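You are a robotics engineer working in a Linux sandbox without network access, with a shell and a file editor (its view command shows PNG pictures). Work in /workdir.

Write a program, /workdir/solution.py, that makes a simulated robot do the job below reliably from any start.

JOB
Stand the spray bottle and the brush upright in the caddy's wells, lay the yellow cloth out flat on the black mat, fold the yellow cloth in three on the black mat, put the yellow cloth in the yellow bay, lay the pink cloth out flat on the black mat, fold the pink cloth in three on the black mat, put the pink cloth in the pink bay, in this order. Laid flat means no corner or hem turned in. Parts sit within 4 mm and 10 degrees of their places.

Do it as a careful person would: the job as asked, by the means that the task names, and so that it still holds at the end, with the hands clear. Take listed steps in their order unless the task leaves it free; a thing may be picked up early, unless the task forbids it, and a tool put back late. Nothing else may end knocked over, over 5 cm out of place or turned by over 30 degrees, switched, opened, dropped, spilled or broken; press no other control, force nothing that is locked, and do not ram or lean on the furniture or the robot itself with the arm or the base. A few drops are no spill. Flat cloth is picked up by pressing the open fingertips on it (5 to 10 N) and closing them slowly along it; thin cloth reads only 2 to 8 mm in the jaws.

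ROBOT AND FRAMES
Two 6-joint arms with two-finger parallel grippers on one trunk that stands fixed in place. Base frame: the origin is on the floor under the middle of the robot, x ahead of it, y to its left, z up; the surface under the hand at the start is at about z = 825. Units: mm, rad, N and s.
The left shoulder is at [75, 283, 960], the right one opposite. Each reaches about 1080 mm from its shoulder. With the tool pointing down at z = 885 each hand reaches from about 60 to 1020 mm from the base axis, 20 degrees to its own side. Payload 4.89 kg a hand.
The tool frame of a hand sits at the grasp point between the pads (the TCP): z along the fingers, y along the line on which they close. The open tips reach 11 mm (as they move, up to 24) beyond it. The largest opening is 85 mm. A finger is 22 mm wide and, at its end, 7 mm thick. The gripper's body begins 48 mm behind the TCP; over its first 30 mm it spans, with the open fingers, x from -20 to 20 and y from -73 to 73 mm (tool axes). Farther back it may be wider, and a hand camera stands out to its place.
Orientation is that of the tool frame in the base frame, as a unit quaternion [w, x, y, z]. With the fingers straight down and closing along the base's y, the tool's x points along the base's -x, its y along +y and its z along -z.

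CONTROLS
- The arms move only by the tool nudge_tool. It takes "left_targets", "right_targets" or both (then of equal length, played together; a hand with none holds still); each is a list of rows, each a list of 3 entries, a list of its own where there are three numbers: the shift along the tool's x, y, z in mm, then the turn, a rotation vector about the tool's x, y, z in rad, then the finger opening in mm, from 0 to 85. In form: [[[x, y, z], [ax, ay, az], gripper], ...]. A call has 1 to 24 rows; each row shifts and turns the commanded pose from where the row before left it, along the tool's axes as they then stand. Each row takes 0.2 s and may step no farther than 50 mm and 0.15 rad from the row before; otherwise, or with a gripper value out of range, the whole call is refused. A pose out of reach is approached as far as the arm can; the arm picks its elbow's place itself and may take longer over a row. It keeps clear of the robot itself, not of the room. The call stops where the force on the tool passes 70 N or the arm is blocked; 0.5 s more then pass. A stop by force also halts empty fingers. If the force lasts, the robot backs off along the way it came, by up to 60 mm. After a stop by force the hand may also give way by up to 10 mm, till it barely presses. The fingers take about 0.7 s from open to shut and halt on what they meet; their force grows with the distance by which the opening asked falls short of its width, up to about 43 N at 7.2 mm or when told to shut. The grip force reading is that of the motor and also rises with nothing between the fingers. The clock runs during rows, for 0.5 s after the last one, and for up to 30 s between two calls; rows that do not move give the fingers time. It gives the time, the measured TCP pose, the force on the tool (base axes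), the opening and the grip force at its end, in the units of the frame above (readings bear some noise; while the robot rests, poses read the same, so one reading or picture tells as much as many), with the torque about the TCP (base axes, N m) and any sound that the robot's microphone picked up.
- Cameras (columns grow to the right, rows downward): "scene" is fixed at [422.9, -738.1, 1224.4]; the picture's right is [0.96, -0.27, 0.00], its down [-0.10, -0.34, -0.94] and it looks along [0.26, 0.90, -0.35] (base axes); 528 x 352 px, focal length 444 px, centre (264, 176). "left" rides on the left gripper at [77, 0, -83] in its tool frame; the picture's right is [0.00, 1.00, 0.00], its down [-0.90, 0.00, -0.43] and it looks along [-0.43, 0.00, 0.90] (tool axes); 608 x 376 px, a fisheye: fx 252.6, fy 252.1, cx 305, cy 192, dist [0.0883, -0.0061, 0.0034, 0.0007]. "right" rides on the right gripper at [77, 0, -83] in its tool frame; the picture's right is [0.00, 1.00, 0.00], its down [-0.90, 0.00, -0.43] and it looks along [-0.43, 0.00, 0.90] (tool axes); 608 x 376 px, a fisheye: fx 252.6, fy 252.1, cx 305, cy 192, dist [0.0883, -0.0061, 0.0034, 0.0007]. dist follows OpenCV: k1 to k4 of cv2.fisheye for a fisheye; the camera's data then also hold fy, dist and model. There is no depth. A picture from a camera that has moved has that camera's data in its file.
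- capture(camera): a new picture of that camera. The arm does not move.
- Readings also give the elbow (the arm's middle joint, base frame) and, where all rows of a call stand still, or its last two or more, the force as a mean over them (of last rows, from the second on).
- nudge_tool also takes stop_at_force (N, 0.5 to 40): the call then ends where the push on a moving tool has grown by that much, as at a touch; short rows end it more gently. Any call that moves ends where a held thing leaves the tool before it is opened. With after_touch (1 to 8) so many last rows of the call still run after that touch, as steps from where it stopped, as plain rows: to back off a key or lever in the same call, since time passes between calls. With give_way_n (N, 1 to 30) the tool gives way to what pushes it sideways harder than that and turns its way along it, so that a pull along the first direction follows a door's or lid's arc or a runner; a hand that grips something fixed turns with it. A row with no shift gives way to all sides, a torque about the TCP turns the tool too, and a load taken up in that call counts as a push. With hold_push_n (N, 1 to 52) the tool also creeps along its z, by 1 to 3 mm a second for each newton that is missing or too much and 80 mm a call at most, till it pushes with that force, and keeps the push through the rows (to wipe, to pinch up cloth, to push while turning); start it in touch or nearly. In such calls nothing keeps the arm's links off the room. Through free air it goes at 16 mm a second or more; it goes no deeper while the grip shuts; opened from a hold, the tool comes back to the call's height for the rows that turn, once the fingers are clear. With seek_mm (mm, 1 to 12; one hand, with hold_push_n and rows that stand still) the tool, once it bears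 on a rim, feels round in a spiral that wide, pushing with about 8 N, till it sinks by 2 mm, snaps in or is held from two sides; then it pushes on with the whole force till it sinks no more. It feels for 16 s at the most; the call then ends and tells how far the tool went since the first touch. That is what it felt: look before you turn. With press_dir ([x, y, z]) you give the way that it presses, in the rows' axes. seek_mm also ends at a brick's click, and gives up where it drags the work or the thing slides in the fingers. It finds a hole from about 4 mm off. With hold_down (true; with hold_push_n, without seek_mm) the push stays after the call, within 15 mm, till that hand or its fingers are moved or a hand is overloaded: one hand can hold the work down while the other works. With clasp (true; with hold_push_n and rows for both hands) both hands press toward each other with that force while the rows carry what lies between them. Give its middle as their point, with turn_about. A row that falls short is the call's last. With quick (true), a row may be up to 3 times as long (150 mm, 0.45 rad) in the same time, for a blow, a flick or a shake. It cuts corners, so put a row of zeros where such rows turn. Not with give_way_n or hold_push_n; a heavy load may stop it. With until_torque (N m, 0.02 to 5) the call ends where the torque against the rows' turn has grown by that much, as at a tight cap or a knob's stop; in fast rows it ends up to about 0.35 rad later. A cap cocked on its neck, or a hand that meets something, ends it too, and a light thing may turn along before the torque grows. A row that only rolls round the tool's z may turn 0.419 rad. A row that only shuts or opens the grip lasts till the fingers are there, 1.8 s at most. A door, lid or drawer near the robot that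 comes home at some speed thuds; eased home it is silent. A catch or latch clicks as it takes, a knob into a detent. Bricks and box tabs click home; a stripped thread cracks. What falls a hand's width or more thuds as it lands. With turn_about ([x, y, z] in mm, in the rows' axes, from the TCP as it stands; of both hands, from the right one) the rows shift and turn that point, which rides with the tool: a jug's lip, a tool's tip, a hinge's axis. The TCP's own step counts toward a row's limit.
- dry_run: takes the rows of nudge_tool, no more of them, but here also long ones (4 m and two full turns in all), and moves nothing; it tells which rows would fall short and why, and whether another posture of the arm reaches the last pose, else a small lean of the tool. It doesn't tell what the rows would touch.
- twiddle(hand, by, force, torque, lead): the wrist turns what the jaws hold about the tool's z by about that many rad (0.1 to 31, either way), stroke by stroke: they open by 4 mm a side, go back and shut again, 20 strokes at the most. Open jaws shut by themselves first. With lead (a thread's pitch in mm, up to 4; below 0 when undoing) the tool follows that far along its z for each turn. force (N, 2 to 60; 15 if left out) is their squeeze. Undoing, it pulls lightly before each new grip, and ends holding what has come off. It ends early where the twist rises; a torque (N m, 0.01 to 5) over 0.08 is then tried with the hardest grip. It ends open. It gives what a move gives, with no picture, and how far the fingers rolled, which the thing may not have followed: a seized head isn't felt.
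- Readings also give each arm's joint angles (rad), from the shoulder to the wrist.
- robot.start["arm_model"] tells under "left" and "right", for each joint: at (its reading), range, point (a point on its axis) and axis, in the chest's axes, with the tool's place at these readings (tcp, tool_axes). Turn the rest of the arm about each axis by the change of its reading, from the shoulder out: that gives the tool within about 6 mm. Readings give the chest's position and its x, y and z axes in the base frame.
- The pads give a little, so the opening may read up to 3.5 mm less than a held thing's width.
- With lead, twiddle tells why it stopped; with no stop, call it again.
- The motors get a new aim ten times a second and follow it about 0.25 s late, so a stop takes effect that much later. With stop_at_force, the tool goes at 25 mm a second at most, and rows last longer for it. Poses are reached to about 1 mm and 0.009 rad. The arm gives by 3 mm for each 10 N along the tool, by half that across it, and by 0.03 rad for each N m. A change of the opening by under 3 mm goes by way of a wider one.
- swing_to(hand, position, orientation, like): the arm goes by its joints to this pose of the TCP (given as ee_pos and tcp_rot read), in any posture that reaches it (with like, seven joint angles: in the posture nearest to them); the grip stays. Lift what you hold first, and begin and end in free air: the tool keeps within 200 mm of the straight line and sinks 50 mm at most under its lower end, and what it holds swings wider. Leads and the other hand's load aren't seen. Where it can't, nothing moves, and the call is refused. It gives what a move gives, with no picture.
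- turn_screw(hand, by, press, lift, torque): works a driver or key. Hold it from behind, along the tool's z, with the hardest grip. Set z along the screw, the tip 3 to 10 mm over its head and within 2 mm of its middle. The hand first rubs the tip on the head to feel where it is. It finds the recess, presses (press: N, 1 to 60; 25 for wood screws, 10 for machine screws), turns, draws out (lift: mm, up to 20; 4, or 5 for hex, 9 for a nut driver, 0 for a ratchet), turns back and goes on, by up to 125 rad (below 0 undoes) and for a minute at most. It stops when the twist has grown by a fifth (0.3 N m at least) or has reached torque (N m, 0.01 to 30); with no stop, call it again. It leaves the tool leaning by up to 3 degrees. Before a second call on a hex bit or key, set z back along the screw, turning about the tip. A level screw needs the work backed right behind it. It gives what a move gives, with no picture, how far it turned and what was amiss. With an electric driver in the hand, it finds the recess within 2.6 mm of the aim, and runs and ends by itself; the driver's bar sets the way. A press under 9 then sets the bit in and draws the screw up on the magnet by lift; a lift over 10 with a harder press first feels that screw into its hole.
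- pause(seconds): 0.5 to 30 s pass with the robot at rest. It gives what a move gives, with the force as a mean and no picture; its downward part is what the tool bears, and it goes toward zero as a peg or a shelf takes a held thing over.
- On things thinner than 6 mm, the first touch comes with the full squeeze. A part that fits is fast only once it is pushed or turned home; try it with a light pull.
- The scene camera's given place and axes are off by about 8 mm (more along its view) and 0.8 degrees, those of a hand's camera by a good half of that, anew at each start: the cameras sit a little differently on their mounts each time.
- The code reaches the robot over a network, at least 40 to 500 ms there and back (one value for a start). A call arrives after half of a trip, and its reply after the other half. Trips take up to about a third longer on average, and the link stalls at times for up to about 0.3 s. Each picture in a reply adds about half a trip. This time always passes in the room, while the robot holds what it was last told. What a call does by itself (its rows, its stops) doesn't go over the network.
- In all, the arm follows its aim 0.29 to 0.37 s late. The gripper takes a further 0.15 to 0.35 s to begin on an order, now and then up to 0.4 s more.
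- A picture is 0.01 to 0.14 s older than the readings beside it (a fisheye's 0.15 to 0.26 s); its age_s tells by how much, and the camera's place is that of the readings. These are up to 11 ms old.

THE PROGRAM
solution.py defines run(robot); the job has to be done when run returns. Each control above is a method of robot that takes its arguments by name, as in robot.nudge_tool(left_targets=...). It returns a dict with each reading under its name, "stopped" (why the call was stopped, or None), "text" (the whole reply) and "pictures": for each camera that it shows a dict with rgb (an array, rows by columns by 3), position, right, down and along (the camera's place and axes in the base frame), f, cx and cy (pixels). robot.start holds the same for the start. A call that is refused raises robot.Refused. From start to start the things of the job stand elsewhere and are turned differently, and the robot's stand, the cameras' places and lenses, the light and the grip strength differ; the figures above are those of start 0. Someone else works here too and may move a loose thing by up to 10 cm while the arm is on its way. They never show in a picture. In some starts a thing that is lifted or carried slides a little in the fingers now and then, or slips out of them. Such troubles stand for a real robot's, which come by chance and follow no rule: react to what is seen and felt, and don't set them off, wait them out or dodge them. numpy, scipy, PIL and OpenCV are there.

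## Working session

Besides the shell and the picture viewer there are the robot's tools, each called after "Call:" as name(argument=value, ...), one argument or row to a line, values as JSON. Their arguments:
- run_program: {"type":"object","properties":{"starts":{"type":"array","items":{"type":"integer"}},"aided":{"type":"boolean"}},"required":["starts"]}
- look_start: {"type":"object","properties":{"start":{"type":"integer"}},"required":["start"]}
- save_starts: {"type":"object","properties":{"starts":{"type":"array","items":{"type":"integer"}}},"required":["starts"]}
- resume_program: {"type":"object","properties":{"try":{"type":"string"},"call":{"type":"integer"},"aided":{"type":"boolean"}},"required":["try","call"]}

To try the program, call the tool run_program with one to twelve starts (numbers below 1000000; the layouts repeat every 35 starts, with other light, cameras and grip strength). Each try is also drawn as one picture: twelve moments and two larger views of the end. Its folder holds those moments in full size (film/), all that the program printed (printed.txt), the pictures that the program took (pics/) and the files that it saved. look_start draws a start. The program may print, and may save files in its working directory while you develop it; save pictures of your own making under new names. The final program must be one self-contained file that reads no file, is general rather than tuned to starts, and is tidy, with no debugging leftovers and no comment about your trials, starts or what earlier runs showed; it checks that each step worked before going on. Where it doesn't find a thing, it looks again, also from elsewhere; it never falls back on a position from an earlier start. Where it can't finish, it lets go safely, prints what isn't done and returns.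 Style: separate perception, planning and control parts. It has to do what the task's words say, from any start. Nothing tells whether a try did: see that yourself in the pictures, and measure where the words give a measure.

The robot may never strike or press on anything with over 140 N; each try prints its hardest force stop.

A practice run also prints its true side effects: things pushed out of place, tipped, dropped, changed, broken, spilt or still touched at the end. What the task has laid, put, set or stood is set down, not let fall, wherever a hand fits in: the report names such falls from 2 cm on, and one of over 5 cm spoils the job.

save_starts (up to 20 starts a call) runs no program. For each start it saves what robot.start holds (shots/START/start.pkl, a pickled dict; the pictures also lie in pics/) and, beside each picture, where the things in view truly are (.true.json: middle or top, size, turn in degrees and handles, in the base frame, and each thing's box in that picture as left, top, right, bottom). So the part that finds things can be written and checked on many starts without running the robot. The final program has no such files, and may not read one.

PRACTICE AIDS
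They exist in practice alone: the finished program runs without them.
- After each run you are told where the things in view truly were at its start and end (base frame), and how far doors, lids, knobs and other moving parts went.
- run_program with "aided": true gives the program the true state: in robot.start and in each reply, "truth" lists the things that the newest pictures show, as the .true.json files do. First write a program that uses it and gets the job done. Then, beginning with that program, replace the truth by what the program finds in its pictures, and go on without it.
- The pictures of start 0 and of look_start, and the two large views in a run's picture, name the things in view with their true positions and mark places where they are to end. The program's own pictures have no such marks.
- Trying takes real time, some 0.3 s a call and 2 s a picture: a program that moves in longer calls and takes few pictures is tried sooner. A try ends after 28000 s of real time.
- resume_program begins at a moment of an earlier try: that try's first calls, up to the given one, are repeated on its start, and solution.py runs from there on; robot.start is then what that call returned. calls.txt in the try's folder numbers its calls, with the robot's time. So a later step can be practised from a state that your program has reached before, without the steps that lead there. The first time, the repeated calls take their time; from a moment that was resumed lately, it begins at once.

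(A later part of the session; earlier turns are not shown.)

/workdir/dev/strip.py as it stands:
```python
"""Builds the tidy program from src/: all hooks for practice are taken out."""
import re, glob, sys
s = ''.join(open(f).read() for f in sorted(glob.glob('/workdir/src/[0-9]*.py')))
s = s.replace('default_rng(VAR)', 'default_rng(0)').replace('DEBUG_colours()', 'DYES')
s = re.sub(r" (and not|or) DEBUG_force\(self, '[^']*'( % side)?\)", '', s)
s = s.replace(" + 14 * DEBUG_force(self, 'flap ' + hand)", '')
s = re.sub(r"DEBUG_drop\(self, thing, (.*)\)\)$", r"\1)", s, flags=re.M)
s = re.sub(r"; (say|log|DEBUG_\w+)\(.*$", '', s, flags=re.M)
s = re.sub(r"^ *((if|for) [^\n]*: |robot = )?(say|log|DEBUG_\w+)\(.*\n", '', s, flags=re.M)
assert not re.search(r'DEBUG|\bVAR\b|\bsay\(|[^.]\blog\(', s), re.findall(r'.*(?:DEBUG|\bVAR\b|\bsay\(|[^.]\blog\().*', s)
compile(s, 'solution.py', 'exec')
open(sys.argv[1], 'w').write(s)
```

View /tmp/a.png

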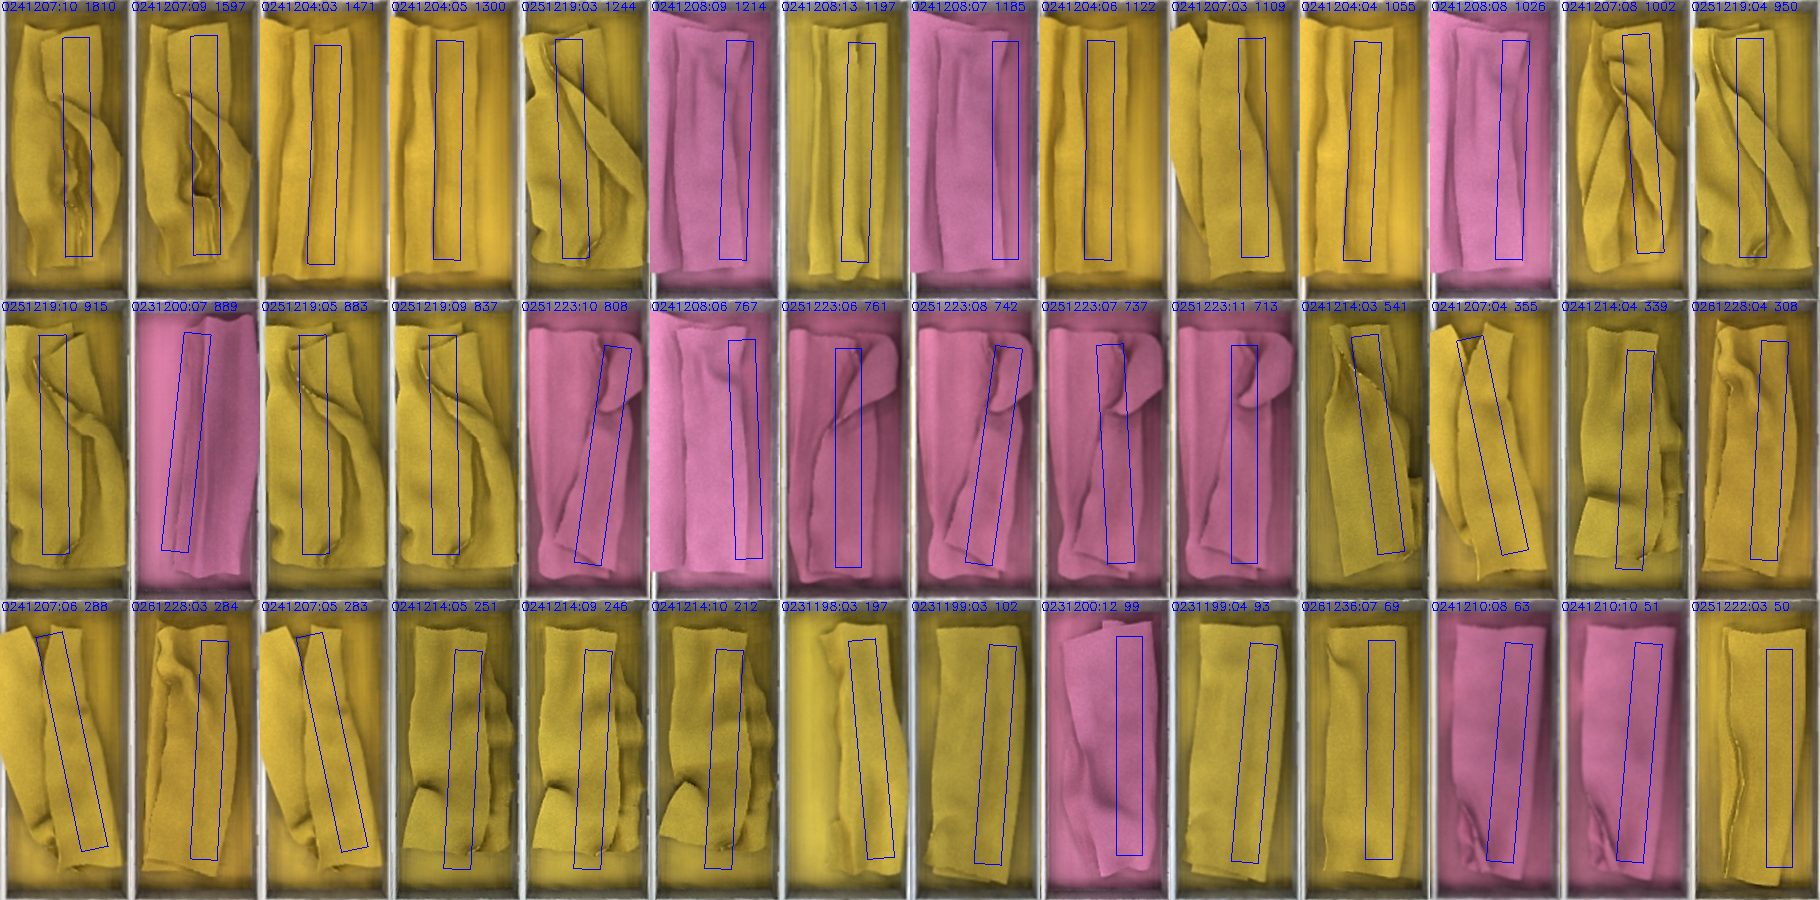

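```bash
cd /workdir && sed -i 's/MOST_CREASES, MOST_BAY_CREASES = 2400, 240 /MOST_CREASES, MOST_BAY_CREASES = 2400, 220 /' src/21_cloth.py && grep -n "MOST_BAY_CREASES =" src/21_cloth.py && grep -n "reach - 4" src/21_cloth.py && python3 dev/strip.py solution.py && wc solution.py && (python3 -m pyflakes solution.py 2>&1 | head) ; sed -n 1,300p solution.py
```

```text
224:MOST_CREASES, MOST_BAY_CREASES = 2400, 220      # square millimetres of shadow on a neat fold
298:    slope = gaussian_filter1d(profile, 1.5, order=1) * np.where(np.abs(ticks) > reach - 4, 0.5, 1.0)
  2499  15471 129210 solution.py
python3.13: No module named pyflakes
from collections import namedtuple
from functools import partial
from itertools import permutations, product

import cv2
import numpy as np
from scipy.ndimage import gaussian_filter1d, map_coordinates, maximum_filter1d
from scipy.optimize import least_squares
from scipy.spatial.transform import Rotation

# ----------------------------------------------------------------------------
# Known sizes (mm) and shared geometry
# ----------------------------------------------------------------------------

LEFT, RIGHT = HANDS = ("left", "right")
OTHER = {LEFT: RIGHT, RIGHT: LEFT}
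TABLE_Z = 825.0
MAT_SIDE, MAT_THICKNESS = 306.0, 2.0
TABLE_EDGE = -165.0             # on the mat's two sides toward the robot, from its middle
CLOTH_SIDE = 246.0
CADDY_SIZE, CADDY_FLOOR = np.array([244.0, 338.0]), 4.0
WALL_HEIGHT, WELL_HEIGHT, WELL_DEPTH = 22.0, 28.0, 24.5         # over the caddy's floor
BAYS = {"yellow": np.array([-60.0, 25.0]), "pink": np.array([60.0, 25.0])}      # in the caddy's frame
BAY_SIZE = np.array([114.0, 280.0])
TIP = 24.0                      # nearly shut fingertips reach this far beyond the TCP
OPEN = 85.0
UP = np.array([0.0, 0.0, 1.0])
U, V = np.eye(2)

deg = np.radians
UPRIGHT = np.zeros(2)

# The place of a hand's shut fingertips, the heading that its camera looks toward, its opening and
# the lean of its fingers (a level vector: the way they point, as long as the angle). None: as before.
Pose = namedtuple("Pose", "p yaw grip lean", defaults=(None,) * 4)


class Failed(Exception):
    """A step that could not be done."""


def unit(v):
    v = np.asarray(v, float)
    return v / max(np.linalg.norm(v), 1e-9)


def norm(v):
    return np.linalg.norm(v, axis=-1)


def cross2(a, b):
    return a[..., 0] * b[..., 1] - a[..., 1] * b[..., 0]


def perp(v):
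    return np.array([-v[1], v[0]])


def heading(v):
    return np.arctan2(v[1], v[0])


def direction(angle):
    return np.array([np.cos(angle), np.sin(angle)])


def turned(v, angle):
    return v * np.cos(angle) + perp(v) * np.sin(angle)


def wrap(angle, around=0.0, period=2 * np.pi):
    return around + (angle - around + period / 2) % period - period / 2


def spin(angle):
    return Rotation.from_euler("z", angle).as_matrix()


def tool_axes(pose):
    tilt = Rotation.from_rotvec([pose.lean[1], -pose.lean[0], 0.0]).as_matrix()
    return tilt @ spin(pose.yaw) @ np.diag([-1.0, 1.0, -1.0])


def tcp(pose):
    return pose.p - TIP * tool_axes(pose)[:, 2]


def yaw_and_lean(axes):
    lean = unit(axes[:2, 2]) * np.arccos(np.clip(-axes[2, 2], -1, 1))
    level = Rotation.from_rotvec([lean[1], -lean[0], 0.0]).as_matrix().T @ axes
    return heading(-level[:, 0]), lean


def blend(a, b, t):
    return Pose(*(x + (y - x) * t for x, y in zip(a, b)))


class Frame:
    """A level frame: u and v lie along a surface, h is the height over it."""

    def __init__(self, origin, yaw):
        self.origin, self.yaw, self.axes = np.array(origin, float), yaw, spin(yaw)

    def world(self, uv, h=0.0):
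        uv = np.asarray(uv, float)[..., :2]
        local = np.concatenate([uv, np.broadcast_to(h, uv.shape[:-1])[..., None]], -1)
        return self.origin + local @ self.axes.T

    def local(self, p):
        return (np.asarray(p, float) - self.origin) @ self.axes

    def along(self, uv):
        """A direction on the surface, in the base frame."""
        return self.axes[:, :2] @ uv


# ----------------------------------------------------------------------------
# Perception: cameras
# ----------------------------------------------------------------------------

class View:
    """A fisheye picture of a hand's camera with its projection."""

    def __init__(self, picture, hand, opening, mount_error=np.zeros(6)):
        self.rgb, self.hand, self.opening = np.asarray(picture["rgb"], np.uint8), hand, opening
        self.focal = np.array([picture["f"], picture.get("fy", picture["f"])])
        self.centre = np.array([picture["cx"], picture["cy"]])
        self.dist = np.asarray(picture.get("dist", np.zeros(4)), float)
        self._given_place = np.array(picture["position"], float)
        self._given_axes = np.array([picture[k] for k in ("right", "down", "along")], float)
        self.correct(mount_error)

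    def correct(self, mount_error):
        """Applies the camera's shift and turn on its mount, both in its own axes."""
        self.place = self._given_place + mount_error[:3] @ self._given_axes
        self.axes = Rotation.from_rotvec(mount_error[3:]).as_matrix().T @ self._given_axes

    def _bend(self, angle):
        return 1 + sum(k * angle ** (2 * i + 2) for i, k in enumerate(self.dist))

    def project(self, points):
        q = (np.asarray(points, float) - self.place) @ self.axes.T
        radius = np.maximum(np.hypot(q[..., 0], q[..., 1]), 1e-9)
        angle = np.arctan2(radius, q[..., 2])
        return q[..., :2] * (angle * self._bend(angle) / radius)[..., None] * self.focal + self.centre

    def ray(self, pixels):
        m = (np.asarray(pixels, float) - self.centre) / self.focal
        bent = np.maximum(norm(m), 1e-9)
        angle = bent
        for _ in range(12):
            angle = bent / self._bend(angle)
        sideways = m * (np.sin(angle) / bent)[..., None]
        return np.concatenate([sideways, np.cos(angle)[..., None]], -1) @ self.axes

    def on_plane(self, pixels, z):
        ray = self.ray(pixels)
        return self.place + ray * (z - self.place[2]) / ray[..., 2:]

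    def sees(self, pixels):
        """Whether pixels lie in the picture and clear of the hand's own fingers."""
        x, y = pixels[..., 0], pixels[..., 1]
        height, width = self.rgb.shape[:2]
        m = (pixels - self.centre) / self.focal
        inside = (x > 2) & (x < width - 3) & (y > 2) & (y < height - 3) & (norm(m) < 1.18)
        side, below = np.abs(m[..., 0]), m[..., 1] - 0.10 - 0.04 * self.opening / OPEN
        gap = self.opening / 250.0
        finger = (below > 0) & (side > gap - 0.09) & (side < gap + 0.2 + 1.35 * below)
        return inside & ~finger & (m[..., 1] < 0.62)

    def sample(self, points, image):
        """The image's values where the points show, and whether they do."""
        pixels = self.project(points)
        values = map_coordinates(image, [pixels[..., 1], pixels[..., 0]], order=1, mode="nearest")
        return values, self.sees(pixels)

    def grey(self):
        return cv2.cvtColor(self.rgb, cv2.COLOR_RGB2GRAY).astype(np.float32)

    def from_above(self, frame, grid, h=0.0):
        """The picture redrawn on a grid of a level plane, and where that is valid."""
        pixels = self.project(frame.world(grid, h)).astype(np.float32)
        return cv2.remap(self.rgb, pixels[..., 0], pixels[..., 1], cv2.INTER_CUBIC), self.sees(pixels)


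def square_grid(centre, half, step):
    """Points of a square, as a picture seen from above: u to the right, v upward."""
    ticks = np.arange(-half + step / 2, half, step)
    return np.stack(np.meshgrid(centre[0] + ticks, centre[1] - ticks), -1)


def rectangle_rim(size, spacing, margin):
    """Points along a rectangle's sides, their outward normals and the sides' distances."""
    points, normals = [], []
    for k in range(4):
        normal = np.round(direction(k * np.pi / 2))
        out, along = size[k % 2] / 2, size[1 - k % 2] / 2 - margin
        for t in np.arange(-along, along + 1e-6, spacing):
            points.append(normal * out + perp(normal) * t)
            normals.append(normal)
    return np.array(points), np.array(normals)


def find_edges(view, image, frame, points, normals, reach, least, h=0.0):
    """Pixels near the points where the image rises most along the normals, and which were found."""
    step = 0.25
    offsets = np.arange(-reach - 2, reach + 2 + step / 2, step)
    across = points[:, None] + normals[:, None] * offsets[:, None]
    profile, seen = view.sample(frame.world(across, np.reshape(h, (-1, 1))), image)
    slope = gaussian_filter1d(profile, 3, axis=1, order=1, mode="nearest")
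    best = np.clip(np.argmax(slope[:, 8:-8], 1) + 8, 8, len(offsets) - 9)
    window = best[:, None] + np.arange(-8, 9)
    rows = np.arange(len(points))[:, None]
    weight = np.maximum(slope[rows, window] - 0.5 * slope[rows, best[:, None]], 0) + 1e-9
    found = (offsets[window] * weight).sum(1) / weight.sum(1)
    rise = profile[rows, window][:, -1] - profile[rows, window][:, 0]
    good = seen.all(1) & (rise > least) & (np.abs(found) < reach - step)
    return view.project(frame.world(points + normals * found[:, None], h)), good


# ----------------------------------------------------------------------------
# Perception: the mat, and the cameras' mounts measured on it
# ----------------------------------------------------------------------------

def find_mat(views):
    """The frame of the dark square with a bright rim, roughly; None if there is none."""
    step, best = 4.0, (0.0, None)
    grid = square_grid((0, 0), 520, step)
    inner, outer = (int(round(s / step)) | 1 for s in (MAT_SIDE - 10, MAT_SIDE + 26))
    for yaw in deg(np.arange(-90, 0, 3.0)):
        frame = Frame([600, 0, TABLE_Z + MAT_THICKNESS], yaw)
        dark, bright, count = np.zeros((3,) + grid.shape[:2], np.float32)
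        for view in views:
            rgb, seen = view.from_above(frame, grid)
            white = np.percentile(view.grey(), 85)
            value, spread = rgb.max(-1), np.ptp(rgb, axis=-1)
            dark += seen & (value < 0.6 * white) & (value > 0.08 * white) & (spread < 0.2 * white)
            bright += seen & (rgb.min(-1) > 0.6 * white)
            count += seen
        dark, bright = dark / np.maximum(count, 1), bright / np.maximum(count, 1)
        total = lambda image, size: cv2.boxFilter(image, -1, (size, size), normalize=False)
        rim = (total(bright, outer) - total(bright, inner + 4)) / (outer ** 2 - (inner + 4) ** 2)
        score = total(dark - bright, inner) / inner ** 2 + 0.5 * rim
        index = np.unravel_index(np.argmax(score), score.shape)
        if score[index] > best[0]:
            best = (score[index], Frame(frame.world(grid[index]), yaw))
    return best[1] if best[0] > 0.85 else None


def fit_mounts(views, mat):
    """Fits the mat's place and both cameras' mount errors to the mat's edges in the views.

    Returns the mat's frame, the mount errors by hand and the edges' scatter in mm.
    """
    points, normals = rectangle_rim((MAT_SIDE, MAT_SIDE), 6.0, 12.0)
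    images = [np.sqrt(view.grey()) for view in views]
    spread = np.r_[[4.0] * 3, [0.008] * 3]

    def unpack(x):
        mounts = {LEFT: x[4:10] * spread, RIGHT: x[10:16] * spread}
        for view in views:
            view.correct(mounts[view.hand])
        return Frame([x[0], x[1], mat.origin[2]], x[2] / 100), mounts

    def misses(x, edges):
        frame, _ = unpack(x)
        parts = []
        for view, (pixels, good) in zip(views, edges):
            at = view.on_plane(pixels[good], frame.origin[2])
            miss = (frame.local(at)[:, :2] * normals[good]).sum(1) - MAT_SIDE / 2
            scale = norm(at - view.place) ** 2 / (view.place[2] - frame.origin[2]) / 250
            parts.append(miss / scale - x[3])
        return np.concatenate(parts)

    x = np.r_[mat.origin[:2], mat.yaw * 100, np.zeros(13)]
    for reach in (16.0, 6.0, 3.0, 2.0):
        frame, _ = unpack(x)
        edges = [find_edges(v, image, frame, points, normals, reach, 1.5) for v, image in zip(views, images)]
        x = least_squares(lambda x: np.r_[misses(x, edges), x[3], 0.3 * x[4:]], x,
                          loss="cauchy", f_scale=reach / 4).x
    left_over = misses(x, edges)
    frame, mounts = unpack(x)
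    return frame, mounts, (np.median(np.abs(left_over)) if len(left_over) > 200 else np.inf)


# ----------------------------------------------------------------------------
# Perception: cloth
# ----------------------------------------------------------------------------

Dye = namedtuple("Dye", "hues saturation weights")
DYES = {"yellow": Dye((17, 35), 110, (0.5, 0.5, -1.0)), "pink": Dye((150, 179), 55, (1.0, -1.0, 0.0))}

# A point of the rim that sticks out; trust (0 to 1) tells how much it looks like a cut corner,
# and bends how crooked the rim is after and before it.
Corner = namedtuple("Corner", "at inward trust bends", defaults=((0.0, 0.0),))


def colour_mask(rgb, colour):
    """Where the colour shows, out to half its strength at a blurred edge."""
    dye = DYES[colour]
```

```bash
cd /workdir && cat src/22_things.py src/30_arms.py src/31_holds.py
```

```text
# ----------------------------------------------------------------------------
# Perception: the caddy
# ----------------------------------------------------------------------------

def find_caddy(view):
    """The frame of the caddy's floor, found by its yellow and its pink bay; None if it isn't in view."""
    step, best = 4.0, (0.0, None)
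    grid = square_grid((0, 0), 400, step)
    bay = tuple(int(round(s / step)) | 1 for s in BAY_SIZE)
    apart = int(round((BAYS["pink"] - BAYS["yellow"])[0] / step))
    for yaw in deg(np.arange(-90, 0, 3.0)):
        frame = Frame(np.r_[view.place[:2], TABLE_Z + CADDY_FLOOR], yaw)
        rgb, seen = view.from_above(frame, grid)
        yellow, pink = (cv2.blur(np.float32(colour_mask(rgb, colour) & seen), bay) for colour in BAYS)
        score = np.minimum(yellow[:, :-apart], pink[:, apart:]) + 0.2 * (yellow[:, :-apart] + pink[:, apart:])
        index = np.unravel_index(np.argmax(score), score.shape)
        if score[index] > best[0]:
            best = (score[index], Frame(frame.world(grid[index] - BAYS["yellow"]), yaw))
    return fit_caddy(view, best[1]) if best[0] > 0.8 else None


def fit_caddy(view, caddy):
    """Fits the caddy's frame to the edges of the bays' floors, or of the walls that hide them; None if few agree."""
    rim, outward_normals = rectangle_rim(BAY_SIZE, 5.0, 8.0)
    points, normals = np.concatenate([rim + bay for bay in BAYS.values()]), np.tile(outward_normals, (2, 1))
    greyness = -cv2.GaussianBlur(np.ptp(view.rgb, axis=-1).astype(np.float32), (0, 0), 0.7)

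    def frame_of(x):
        return Frame([x[0], x[1], caddy.origin[2]], x[2] / 100)

    def fit(reaches):
        x = np.r_[caddy.origin[:2], caddy.yaw * 100, 0.0]
        for reach in reaches:
            frame = frame_of(x)
            behind_wall = ((frame.local(view.place)[:2] - points) * normals).sum(1) > 0
            h = np.where(behind_wall, WALL_HEIGHT, 0.0)
            pixels, good = find_edges(view, greyness, frame, points, normals, reach, 10.0, h)
            if min((np.abs(normals[good, k]) > 0).sum() for k in (0, 1)) < 12:
                return 0, None
            at = view.on_plane(pixels[good], frame.origin[2] + h[good, None])

            def misses(x):
                return ((frame_of(x).local(at)[:, :2] - points[good]) * normals[good]).sum(1) - x[3]
            x = least_squares(lambda x: np.r_[misses(x), x[3]], x, loss="cauchy", f_scale=reach / 4).x
        return (np.abs(misses(x)) < 1.2).sum(), frame_of(x)
    agreeing, frame = max(map(fit, ((4.0, 3.0), (14.0, 6.0, 3.0))), key=lambda result: result[0])
    log('   caddyfit', agreeing)
    return frame if agreeing > 90 else None


def find_well(view, caddy, thing):
    """The middle of the floor of a thing's well, found by the bore's bright rim; None if that isn't seen."""
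    normals = direction(deg(np.arange(0, 360, 10.0))).T
    circle = np.r_[thing.well, thing.bore / 2]
    for reach in (4.0, 2.0):
        pixels, good = find_edges(view, view.grey(), caddy, circle[:2] + circle[2] * normals, normals, reach, 6.0, WELL_DEPTH)
        if good.sum() < 20:
            return None
        at = caddy.local(view.on_plane(pixels[good], caddy.origin[2] + WELL_DEPTH))[:, :2]
        circle = least_squares(lambda c: norm(at - c[:2]) - c[2], circle, loss="cauchy", f_scale=0.5).x
    DEBUG_well(thing, circle, good)
    return caddy.world(circle[:2]) if abs(circle[2] - thing.bore / 2) < 1.5 else None


# ----------------------------------------------------------------------------
# Perception: the bottle and the brush
# ----------------------------------------------------------------------------

# Each is a stack of cylinders (from, to, radius, shade) with a well in the caddy's frame.
BLUE, DARK, PALE = (1.0, 0.0), (0.0, 1.0), (0.0, 0.0)
Thing = namedtuple("Thing", "name parts width length well bore")
BOTTLE = Thing("spray bottle", ((0, 20, 17.0, PALE), (20, 70, 17.0, BLUE), (70, 80, 17.0, PALE), (80, 86, 11.0, PALE),
                                (86, 113, 9.3, BLUE)), 34.0, 114.0, np.array([-60.0, -144.0]), 35.5)
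BRUSH = Thing("brush", ((0, 51, 7.5, BLUE), (51, 64, 7.5, PALE), (64, 73, 7.8, DARK), (73, 83, 9.0, DARK)),
              15.0, 85.0, np.array([60.0, -144.0]), 16.5)
THINGS = (BOTTLE, BRUSH)

# Where a thing is: the middle of its foot, the way to its head, and how well the pictures agree (0 to 1).
Sighting = namedtuple("Sighting", "foot axis match", defaults=(0.0,))
MOST_LEAN = deg(7)


def stands(sighting):
    return sighting.axis[2] == 1


def rests(sighting):
    """Whether it stands upright or lies level."""
    return sighting.axis[2] in (0, 1)


class Shades:
    """How blue and how dark each pixel of a view is, to compare with a thing's outline."""

    def __init__(self, view):
        rgb = view.rgb.astype(np.float32)
        least = rgb.min(-1)
        rgb /= np.median(rgb[(least >= np.percentile(least, 75)) & (least <= np.percentile(least, 95))], 0)
        red, green, blue = np.moveaxis(rgb, -1, 0)
        blueness = np.clip(((blue - np.maximum(red, 0.7 * green)) / (blue + red + 0.2) - 0.1) / 0.2, 0, 1)
        darkness = np.clip((0.55 - rgb.max(-1)) / 0.2, 0, 1) * (1 - blueness)
        rows, cols = np.indices(blueness.shape)
        self.view, self.maps, self.seen = view, np.dstack([blueness, darkness]), view.sees(np.dstack([cols, rows]))

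    def blue_patches(self):
        """The middle pixels of the patches of blue."""
        _, _, sizes, middles = cv2.connectedComponentsWithStats(np.uint8((self.maps[..., 0] > 0.5) & self.seen))
        return [middle for middle, size in zip(middles[1:], sizes[1:, cv2.CC_STAT_AREA]) if 15 < size < 9000]

    def _draw(self, thing, sighting, hidden_up_to):
        """A thing's shades and cover in a window of the picture, and that window."""
        foot, axis = sighting.foot, sighting.axis
        across = unit(np.cross(axis, [0.6, 0.0, 0.8]))
        ring = direction(deg(np.arange(0, 360, 15.0))).T @ np.array([across, np.cross(axis, across)])
        eye = (self.view.place - foot) @ axis
        parts = sorted(((max(low, hidden_up_to), high, radius, shade) for low, high, radius, shade in thing.parts
                        if high > hidden_up_to), key=lambda part: -abs((part[0] + part[1]) / 2 - eye))
        hulls = [self.view.project(np.concatenate([foot + end * axis + radius * ring for end in (low, high)]))
                 for low, high, radius, _ in parts]
        size = np.array(self.seen.shape[::-1])
        low, high = (np.clip(np.int32(edge), 0, size) for edge in (np.min(hulls, (0, 1)) - 5, np.max(hulls, (0, 1)) + 6))
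        if (high - low).min() < 4:
            return None, None
        fine = np.zeros((*(high - low)[::-1] * 4, 3), np.float32)
        for hull, part in zip(hulls, parts):
            cv2.fillConvexPoly(fine, cv2.convexHull(np.int32(((hull - low) * 4 + 1.5) * 16)), (*part[3], 1.0), shift=4)
        drawn = cv2.GaussianBlur(cv2.resize(fine, tuple(map(int, high - low)), interpolation=cv2.INTER_AREA), (0, 0), 0.7)
        return drawn, np.s_[low[1]:high[1], low[0]:high[0]]

    def match(self, thing, sighting, hidden_up_to=0.0):
        """How well the picture shows the thing at that place, from 0 to 1."""
        drawn, window = self._draw(thing, sighting, hidden_up_to)
        if drawn is None:
            return 0.0
        wanted, cover, shown = drawn[..., :2], drawn[..., 2], self.maps[window]
        seen = self.seen[window][..., None]
        near = cv2.dilate(cover, disc(3))
        weight = np.dstack([near, 0.8 * cover + 0.2 * near]) * seen
        both, either = ((weight * join(wanted, shown)).sum((0, 1)) for join in (np.minimum, np.maximum))
        amount = (wanted * seen).sum((0, 1))
        worst = (both / (either + 1))[amount > 0.2 * amount.max()].min(initial=1.0)
        in_view = amount.sum() / (wanted.sum() + 1)
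        return (both.sum() / (either.sum() + 5) * worst) ** 0.5 * min(1.0, in_view / 0.6)

    def strike_off(self, thing, sighting):
        """Leaves out the pixels of a thing that is known, so that it isn't taken for another."""
        drawn, window = self._draw(thing, sighting, 0.0)
        if drawn is not None:
            self.seen[window] &= cv2.dilate(drawn[..., 2], disc(2)) < 0.3


def climb(score, start, first_step, last_step):
    """The best point near start, by ever smaller steps along each axis."""
    best, value, step = np.array(start, float), score(np.array(start, float)), first_step
    steps = np.r_[np.eye(len(best)), -np.eye(len(best))]
    while step >= last_step:
        tries = [(score(point), point) for point in best + step * steps]
        better, point = max(tries, key=lambda option: option[0])
        if better > value:
            best, value = point, better
        else:
            step /= 2
    return best, value


def agreement(shades, thing, sighting, hidden_up_to=0.0):
    return np.mean([s.match(thing, sighting, hidden_up_to) for s in shades])


def refine(shades, thing, sighting, first_step=4.0, last_step=0.25, free=False):
    """The sighting that agrees best with these views; one that rests on the table stays so unless it is set free."""
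    half = thing.length / 2
    if free or not rests(sighting):
        shifts, turns = np.eye(3), np.linalg.svd(sighting.axis[None])[2][1:]
    else:
        shifts, turns = np.eye(3)[:2], np.zeros((0, 3)) if stands(sighting) else np.cross(UP, sighting.axis)[None]

    def moved(x):
        axis = unit(half * sighting.axis + x[len(shifts):] @ turns)
        return Sighting(sighting.foot + x[:len(shifts)] @ shifts + half * (sighting.axis - axis), axis)
    x, match = climb(lambda x: agreement(shades, thing, moved(x)), np.zeros(len(shifts) + len(turns)), first_step, last_step)
    return moved(x)._replace(match=match)


def guesses_for(shades, thing, floor_at):
    """Ways in which a thing might stand or lie at each blue patch of a view, the likeliest first."""
    guesses = []
    for pixel in shades.blue_patches():
        for low, high, _, shade in thing.parts:
            for axis in [UP] + [np.r_[direction(a), 0.0] for a in deg(np.arange(0, 360, 20.0))] if shade == BLUE else []:
                rise = (low + high) / 2 if axis[2] else thing.width / 2
                floor = floor_at(shades.view.on_plane(pixel, TABLE_Z + rise))
                if floor is not None:
                    guess = Sighting(shades.view.on_plane(pixel, floor + rise) - (low + high) / 2 * axis, axis)
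                    guesses.append(guess._replace(match=shades.match(thing, guess)))
    return sorted(guesses, key=lambda guess: -guess.match)


def distinct(guesses):
    """The guesses that point another way than all those before them."""
    return [g for k, g in enumerate(guesses) if all(g.axis @ other.axis < 0.9 for other in guesses[:k])]


def find_thing(shades, thing, floor_at):
    """The best sighting of a thing in two views, or None; floor_at(p) is the table's height, None off it."""
    standing, lying, propped = [], [], []
    for one in shades:
        guesses = guesses_for(one, thing, floor_at)
        standing += [g for g in guesses if stands(g)][:3]
        for guess in [g for g in guesses if not stands(g)][:6]:
            toward_eye = one.view.place - guess.foot - guess.axis * thing.length / 2
            lying.append(guess)
            propped += [guess._replace(foot=guess.foot + rise * toward_eye / toward_eye[2]) for rise in (12, 24, 40)]

    def best(guesses):
        return sorted(guesses, key=lambda guess: -agreement(shades, thing, guess))
    found = [refine(shades, thing, guess, last_step=1.0) for guess in best(standing)[:3] + distinct(best(lying))[:3]]
    loose = [refine(shades, thing, guess, last_step=1.0, free=True) for guess in best(found)[:2] + distinct(best(propped))[:2]]
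    found += [s for s in loose if s.foot[2] + min(thing.length * s.axis[2], 0) > TABLE_Z - 8 and s.axis[2] < np.cos(MOST_LEAN)]

    def likelihood(sighting):
        in_caddy = (floor_at(sighting.foot) or 0) > TABLE_Z + MAT_THICKNESS + 1
        return sighting.match + 0.04 * stands(sighting) - (not rests(sighting)) * (0.04 if in_caddy else 0.1)
    return max(found, key=likelihood, default=None)


def in_well(shades, thing, caddy, floor_at):
    """Whether the views show a thing upright in its well, and not much more clearly elsewhere."""
    foot = caddy.world(thing.well)
    tilt, match = climb(lambda x: agreement(shades, thing, Sighting(foot, unit(np.r_[x, 100.0])), WELL_DEPTH + 8),
                        (0.0, 0.0), 4.0, 0.5)
    log('   inwell', thing.name, tilt, round(match, 2))
    if match < 0.35 or np.arctan(norm(tilt) / 100) > MOST_LEAN:
        return False
    elsewhere = match < 0.55 and find_thing(shades, thing, floor_at)
    return not elsewhere or elsewhere.match < match + 0.2 or norm(elsewhere.foot - foot) < 8


# ----------------------------------------------------------------------------
# Planning: what the arms can reach
# ----------------------------------------------------------------------------

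SHOULDER = {LEFT: np.array([60.0, 420.0, 960.0]), RIGHT: np.array([60.0, -420.0, 960.0])}
SIDE = {LEFT: 1.0, RIGHT: -1.0}
ARM_LENGTH, WRIST_OFFSET, WRIST_LINK, HAND_LENGTH = 788.0, 127.0, 100.0, 266.0
ROLL_RANGE = deg(160)


def arm_heading(hand, p):
    """Heading of the arm's plane with the hand at p: the middle of the wrist's roll."""
    out = (p - SHOULDER[hand])[:2]
    return heading(out) + SIDE[hand] * np.arcsin(min(WRIST_OFFSET / norm(out), 1))


def outward(hand, p):
    return unit((p - SHOULDER[hand])[:2])


def wrist(hand, p, lean):
    """Where the wrist's two outer joints meet, and the forearm's end."""
    along = tool_axes(Pose(p, 0.0, OPEN, lean))[:, 2]
    last = p - HAND_LENGTH * along
    across = np.cross(UP, np.r_[direction(arm_heading(hand, last)), 0.0])
    middle = last - WRIST_LINK * unit(np.cross(along, across))
    return middle, middle + SIDE[hand] * WRIST_OFFSET * across


def reaches(hand, p, lean=UPRIGHT):
    return norm(wrist(hand, p, lean)[1] - SHOULDER[hand]) <= ARM_LENGTH


def lean_to_reach(hand, p, toward=None, start=UPRIGHT):
    """The least further lean, outward or along a given way, that brings p within reach."""
    toward = outward(hand, p) if toward is None else toward
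    for angle in deg(np.arange(0, 52, 2.0)):
        if reaches(hand, p, start + angle * toward):
            break
    return start + angle * toward


def within_reach(hand, pose):
    """The pose, leaning outward if the arm needs that to get there."""
    return pose if reaches(hand, pose.p, pose.lean) else pose._replace(lean=lean_to_reach(hand, pose.p))


def in_roll_range(hand, p, yaw):
    return abs(yaw - arm_heading(hand, p)) <= ROLL_RANGE


def tip_rise(opening):
    """How far open fingertips stay short of shut ones."""
    return np.interp(opening, [0, 20, 40, 60, 85], [0.0, -0.2, 1.2, 5.0, 13.0])


def hand_balls(hand, pose):
    """Balls that enclose a hand with its camera and wrist: centres and radii."""
    half = pose.grip / 2
    finger = [(s * x, y, z, r) for s in (-1, 1) for x, y, z, r in ((6.5, half + 3.5, 19, 4.5), (5, half + 5, 7, 7))]
    finger += [(0, half + 10, -15, 16), (0, half / 2 + 30, -40, 20), (0, half / 4 + 42, -68, 21)]
    balls = np.array([(x, s * y, z, r) for s in (-1, 1) for x, y, z, r in finger]
                     + [(0, 0, -100, 42), (0, 0, -150, 44), (0, 0, -200, 44), (0, 0, -250, 48),
                        (84, 0, -92, 30), (60, 0, -125, 28), (-52, 0, -150, 26)], float)
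    middle, forearm = wrist(hand, pose.p, pose.lean)
    links = [middle, (middle + forearm) / 2, forearm]
    return np.r_[tcp(pose) + balls[:, :3] @ tool_axes(pose).T, links], np.r_[balls[:, 3], 55, 55, 58]


def gap_between(left, right):
    (a, ra), (b, rb) = hand_balls(LEFT, left), hand_balls(RIGHT, right)
    return (norm(a[:, None] - b) - ra[:, None] - rb).min()


class Obstacles:
    """The table, and what stands on it as posts: by name, rows of x, y, top and radius."""

    def __init__(self):
        self.caddy, self.posts = None, {}

    def note_caddy(self, caddy):
        rim = rectangle_rim(BAY_SIZE + 6, 4.0, 0.0)[0]
        walls = [np.r_[caddy.world(p + bay, WALL_HEIGHT), 3.0] for bay in BAYS.values() for p in rim]
        wells = [np.r_[caddy.world(thing.well, WELL_HEIGHT), thing.bore / 2 + 4] for thing in THINGS]
        self.caddy, self.posts["caddy"] = caddy, np.array(walls + wells)

    def note(self, thing, sighting):
        self.posts[thing.name] = np.array([np.r_[centre[:2], centre[2] + radius, radius] for centre, radius in
                                           zip(*thing_balls(thing, sighting.foot, sighting.axis))])

    def room(self, hand, pose, without=None):
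        """How far a hand stays off them; its fingertips may touch the table."""
        centres, radii = hand_balls(hand, pose)
        return min((centres[:, 2] - TABLE_Z - radii)[radii > 16].min(), self.room_for(centres, radii, without))

    def room_for(self, centres, radii, without=None):
        return min(room_among(posts, centres, radii) for name, posts in self.posts.items() if name != without)


def room_among(posts, centres, radii):
    aside = norm(centres[:, None, :2] - posts[:, :2]) - posts[:, 3]
    above = centres[:, 2:] - posts[:, 2]
    apart = np.hypot(np.maximum(aside, 0), np.maximum(above, 0)) + np.minimum(np.maximum(aside, above), 0)
    return (apart - radii[:, None]).min(initial=np.inf)


def thing_balls(thing, foot, axis):
    radius = max(part[2] for part in thing.parts)
    along = np.linspace(radius, thing.length - radius, 5)
    return foot + along[:, None] * axis, np.full(5, radius)


# ----------------------------------------------------------------------------
# Planning: how the bottle and the brush are held and carried
# ----------------------------------------------------------------------------

# The left hand's hold on a standing thing: the fingertips' height on it, the fingers' angle to it (below 0
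# with the camera on the upper side), and the opening that the hand comes with.
Hold = namedtuple("Hold", "height tilt opening")
HOLDS = {BOTTLE.name: [Hold(48.0, deg(tilt), 70.0) for tilt in (0, -20, -30)],
         BRUSH.name: [Hold(36.0, deg(tilt), 50.0) for tilt in (-30, -36, -42)]}
# Any hand's grasp on a thing in any place: how far along it and how far below its axis the fingertips go,
# and the hand's yaw, its tilt along that yaw and its opening.
Grasp = namedtuple("Grasp", "hand along depth yaw tilt opening")
RIGHTING_TILT = deg(45)
CLEAR = 140.0                   # height at which the fingers pass over everything on the table
YAWS = deg(np.arange(-360, 361, 10.0))
LIFTS = (16.0, 32.0, 48.0, 70.0, 100.0, 135.0)
SPARE_PLACES = ((20.0, 20.0), (-50.0, 90.0), (60.0, -50.0))


def holding_pose(hold, foot, yaw):
    """The hand's pose with that hold on a thing that stands on foot."""
    lean = hold.tilt * direction(yaw)
    return Pose(foot + np.r_[8 * lean, hold.height], yaw, hold.opening, lean)


def grasping_pose(grasp, sighting):
    """The hand's pose with that grasp on a thing, closing square to the way it leans."""
    yaw = grasp.yaw if stands(sighting) else wrap(heading(sighting.axis), grasp.yaw, np.pi)
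    p = sighting.foot + grasp.along * sighting.axis - grasp.depth * UP
    p[2] = max(p[2], TABLE_Z + CADDY_FLOOR) + 11 * np.sin(abs(grasp.tilt))
    return Pose(p, yaw, grasp.opening, grasp.tilt * direction(yaw))


def raised(pose, by):
    return pose._replace(p=pose.p + by * UP)


def within_arm(hand, pose, rise):
    """Whether the arm takes up a pose, and the same one so much higher."""
    return all(in_roll_range(hand, p.p, p.yaw) and reaches(hand, p.p, p.lean) for p in (pose, raised(pose, rise)))


class HoldPlanner:
    """Chooses holds and headings that the arms reach, with the most room round the hand."""

    def __init__(self, mat, obstacles):
        self.mat, self.obstacles, self.heaps = mat, obstacles, np.zeros((0, 4))

    def _best_yaw(self, thing, hold, foot, liking):
        poses = [holding_pose(hold, foot, yaw) for yaw in YAWS]
        options = [(self.obstacles.room(LEFT, pose, thing.name), pose) for pose in poses if within_arm(LEFT, pose, 60.0)]
        return max([(min(room, 18.0) + liking(pose), pose.yaw) for room, pose in options if room > 2], default=(0, None))[1]

    def to_well(self, thing, foot, well):
        """The hold in which to take a standing thing to its well, and the yaws at both ends; None if there is none."""
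        for hold in HOLDS[thing.name]:
            end = self._best_yaw(thing, hold, well, lambda pose: -2 * abs(pose.yaw - arm_heading(LEFT, well)))
            start = None if end is None else self._best_yaw(
                thing, hold, foot,
                lambda pose: 0.5 * min(room_among(self.heaps, *hand_balls(LEFT, pose)), 10.0) - 1.5 * abs(pose.yaw - end))
            if start is not None:
                return hold, start, end
        return None

    def carrying(self, thing, hold, start, end):
        """The way of an upright thing from one foot and yaw to another: low over what is beneath, and slow at its end."""
        length = norm(end[0] - start[0])
        count = int(length / 12 + abs(end[1] - start[1]) / ROW_TURN) + 2
        places = [(start[0][:2] * (1 - t) + end[0][:2] * t, start[1] * (1 - t) + end[1] * t) for t in np.linspace(0, 1, count)]

        def clear(place, yaw, lift):
            foot = np.r_[place, TABLE_Z + lift]
            load = thing_balls(thing, foot, UP)
            return min(self.obstacles.room(LEFT, holding_pose(hold, foot, yaw), thing.name) + 6,
                       self.obstacles.room_for(*load, thing.name), room_among(self.heaps, *load)) > 14
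        lifts = [next((lift for lift in LIFTS if clear(*place, lift)), LIFTS[-1]) for place in places]
        lifts = maximum_filter1d(lifts, 9)
        kept = [k for k in range(count) if k % 2 == 0 or (count - 1 - k) * length / count < 130]
        return [holding_pose(hold, np.r_[places[k][0], TABLE_Z + lifts[k]], places[k][1])._replace(grip=0.0) for k in kept]

    def righting(self, thing, sighting):
        """The left hand's grasp on a lying thing from which a quarter turn stands it up; None if there is none."""
        yaw = wrap(heading(sighting.axis), arm_heading(LEFT, sighting.foot))
        grasp = Grasp(LEFT, 0.45 * thing.length, thing.width / 2 - 2, yaw, -RIGHTING_TILT, thing.width + 26)
        pose = grasping_pose(grasp, sighting)
        fits = abs(sighting.axis[2]) < 0.15 and within_arm(LEFT, pose, 130.0) and self.obstacles.room(LEFT, pose, thing.name) > 0
        return grasp if fits else None

    def fetching(self, thing, sighting):
        """The grasp from above with most room for the fingers, and that room."""
        hand = RIGHT if self.mat.local(sighting.foot)[1] < 150 else LEFT
        yaws = YAWS[::3] if stands(sighting) else heading(sighting.axis) + np.pi * np.arange(-2, 3)
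        depths = (0.0,) if sighting.axis[2] > 0.7 else (thing.width / 2 - 2, 3.0) + (-6.0,) * (thing is BOTTLE)
        options = []
        for share, depth, yaw, tilt, play in product((0.45, 0.6, 0.25), depths, yaws, deg([0, -25, 25]), (22, 9)):
            grasp = Grasp(hand, share * thing.length, depth, yaw, tilt, thing.width + play)
            pose = grasping_pose(grasp, sighting)
            if within_arm(hand, pose, 90.0):
                room = self.obstacles.room(hand, pose, thing.name)
                merit = (min(room, 4.0) + 0.1 * depth + 0.08 * play - 4 * abs(share - 0.45) - 3 * abs(tilt)
                         - 0.2 * abs(yaw - arm_heading(hand, pose.p)))
                options.append((merit, grasp, room))
        if not options:
            raise Failed(f"the {thing.name} is out of reach")
        return max(options, key=lambda option: option[0])[1:]

    def rolling(self, thing, sighting, grasp):
        """The level way in which a lying thing has most room to be rolled."""
        aside = np.r_[perp(unit(sighting.axis[:2])), 0.0]
        return max((aside, -aside), key=lambda way: self.obstacles.room(
            grasp.hand, grasping_pose(grasp, sighting._replace(foot=sighting.foot + 25 * way)), thing.name))

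    def setting_aside(self, hand, thing, pose, axis, upright):
        """The pose on a free part of the mat for a hand that took a thing with this axis in that pose.

        It leaves the thing upright, or else lying across the left arm's way, from where that can right it.
        """
        spare = max((self.mat.world(place) for place in SPARE_PLACES),
                    key=lambda p: min(self.obstacles.room_for(p[None], np.zeros(1), thing.name), 110.0))
        ahead = direction(pose.yaw)
        pitch = np.arctan2(axis[:2] @ ahead, axis[2])
        tilt = pose.lean @ ahead + pitch - (0.0 if upright else np.copysign(np.pi / 2, pitch))
        yaws = YAWS if upright else arm_heading(LEFT, spare) + np.pi * np.arange(-2.5, 3)
        poses = [Pose(spare + 11 * np.sin(abs(tilt)) * UP, yaw, 0.0, tilt * direction(yaw)) for yaw in yaws]
        return max(poses, key=lambda p: (within_arm(hand, p, CLEAR), self.obstacles.room(hand, raised(p, 35.0), thing.name) > 5,
                                         -abs(p.yaw - pose.yaw)))
```

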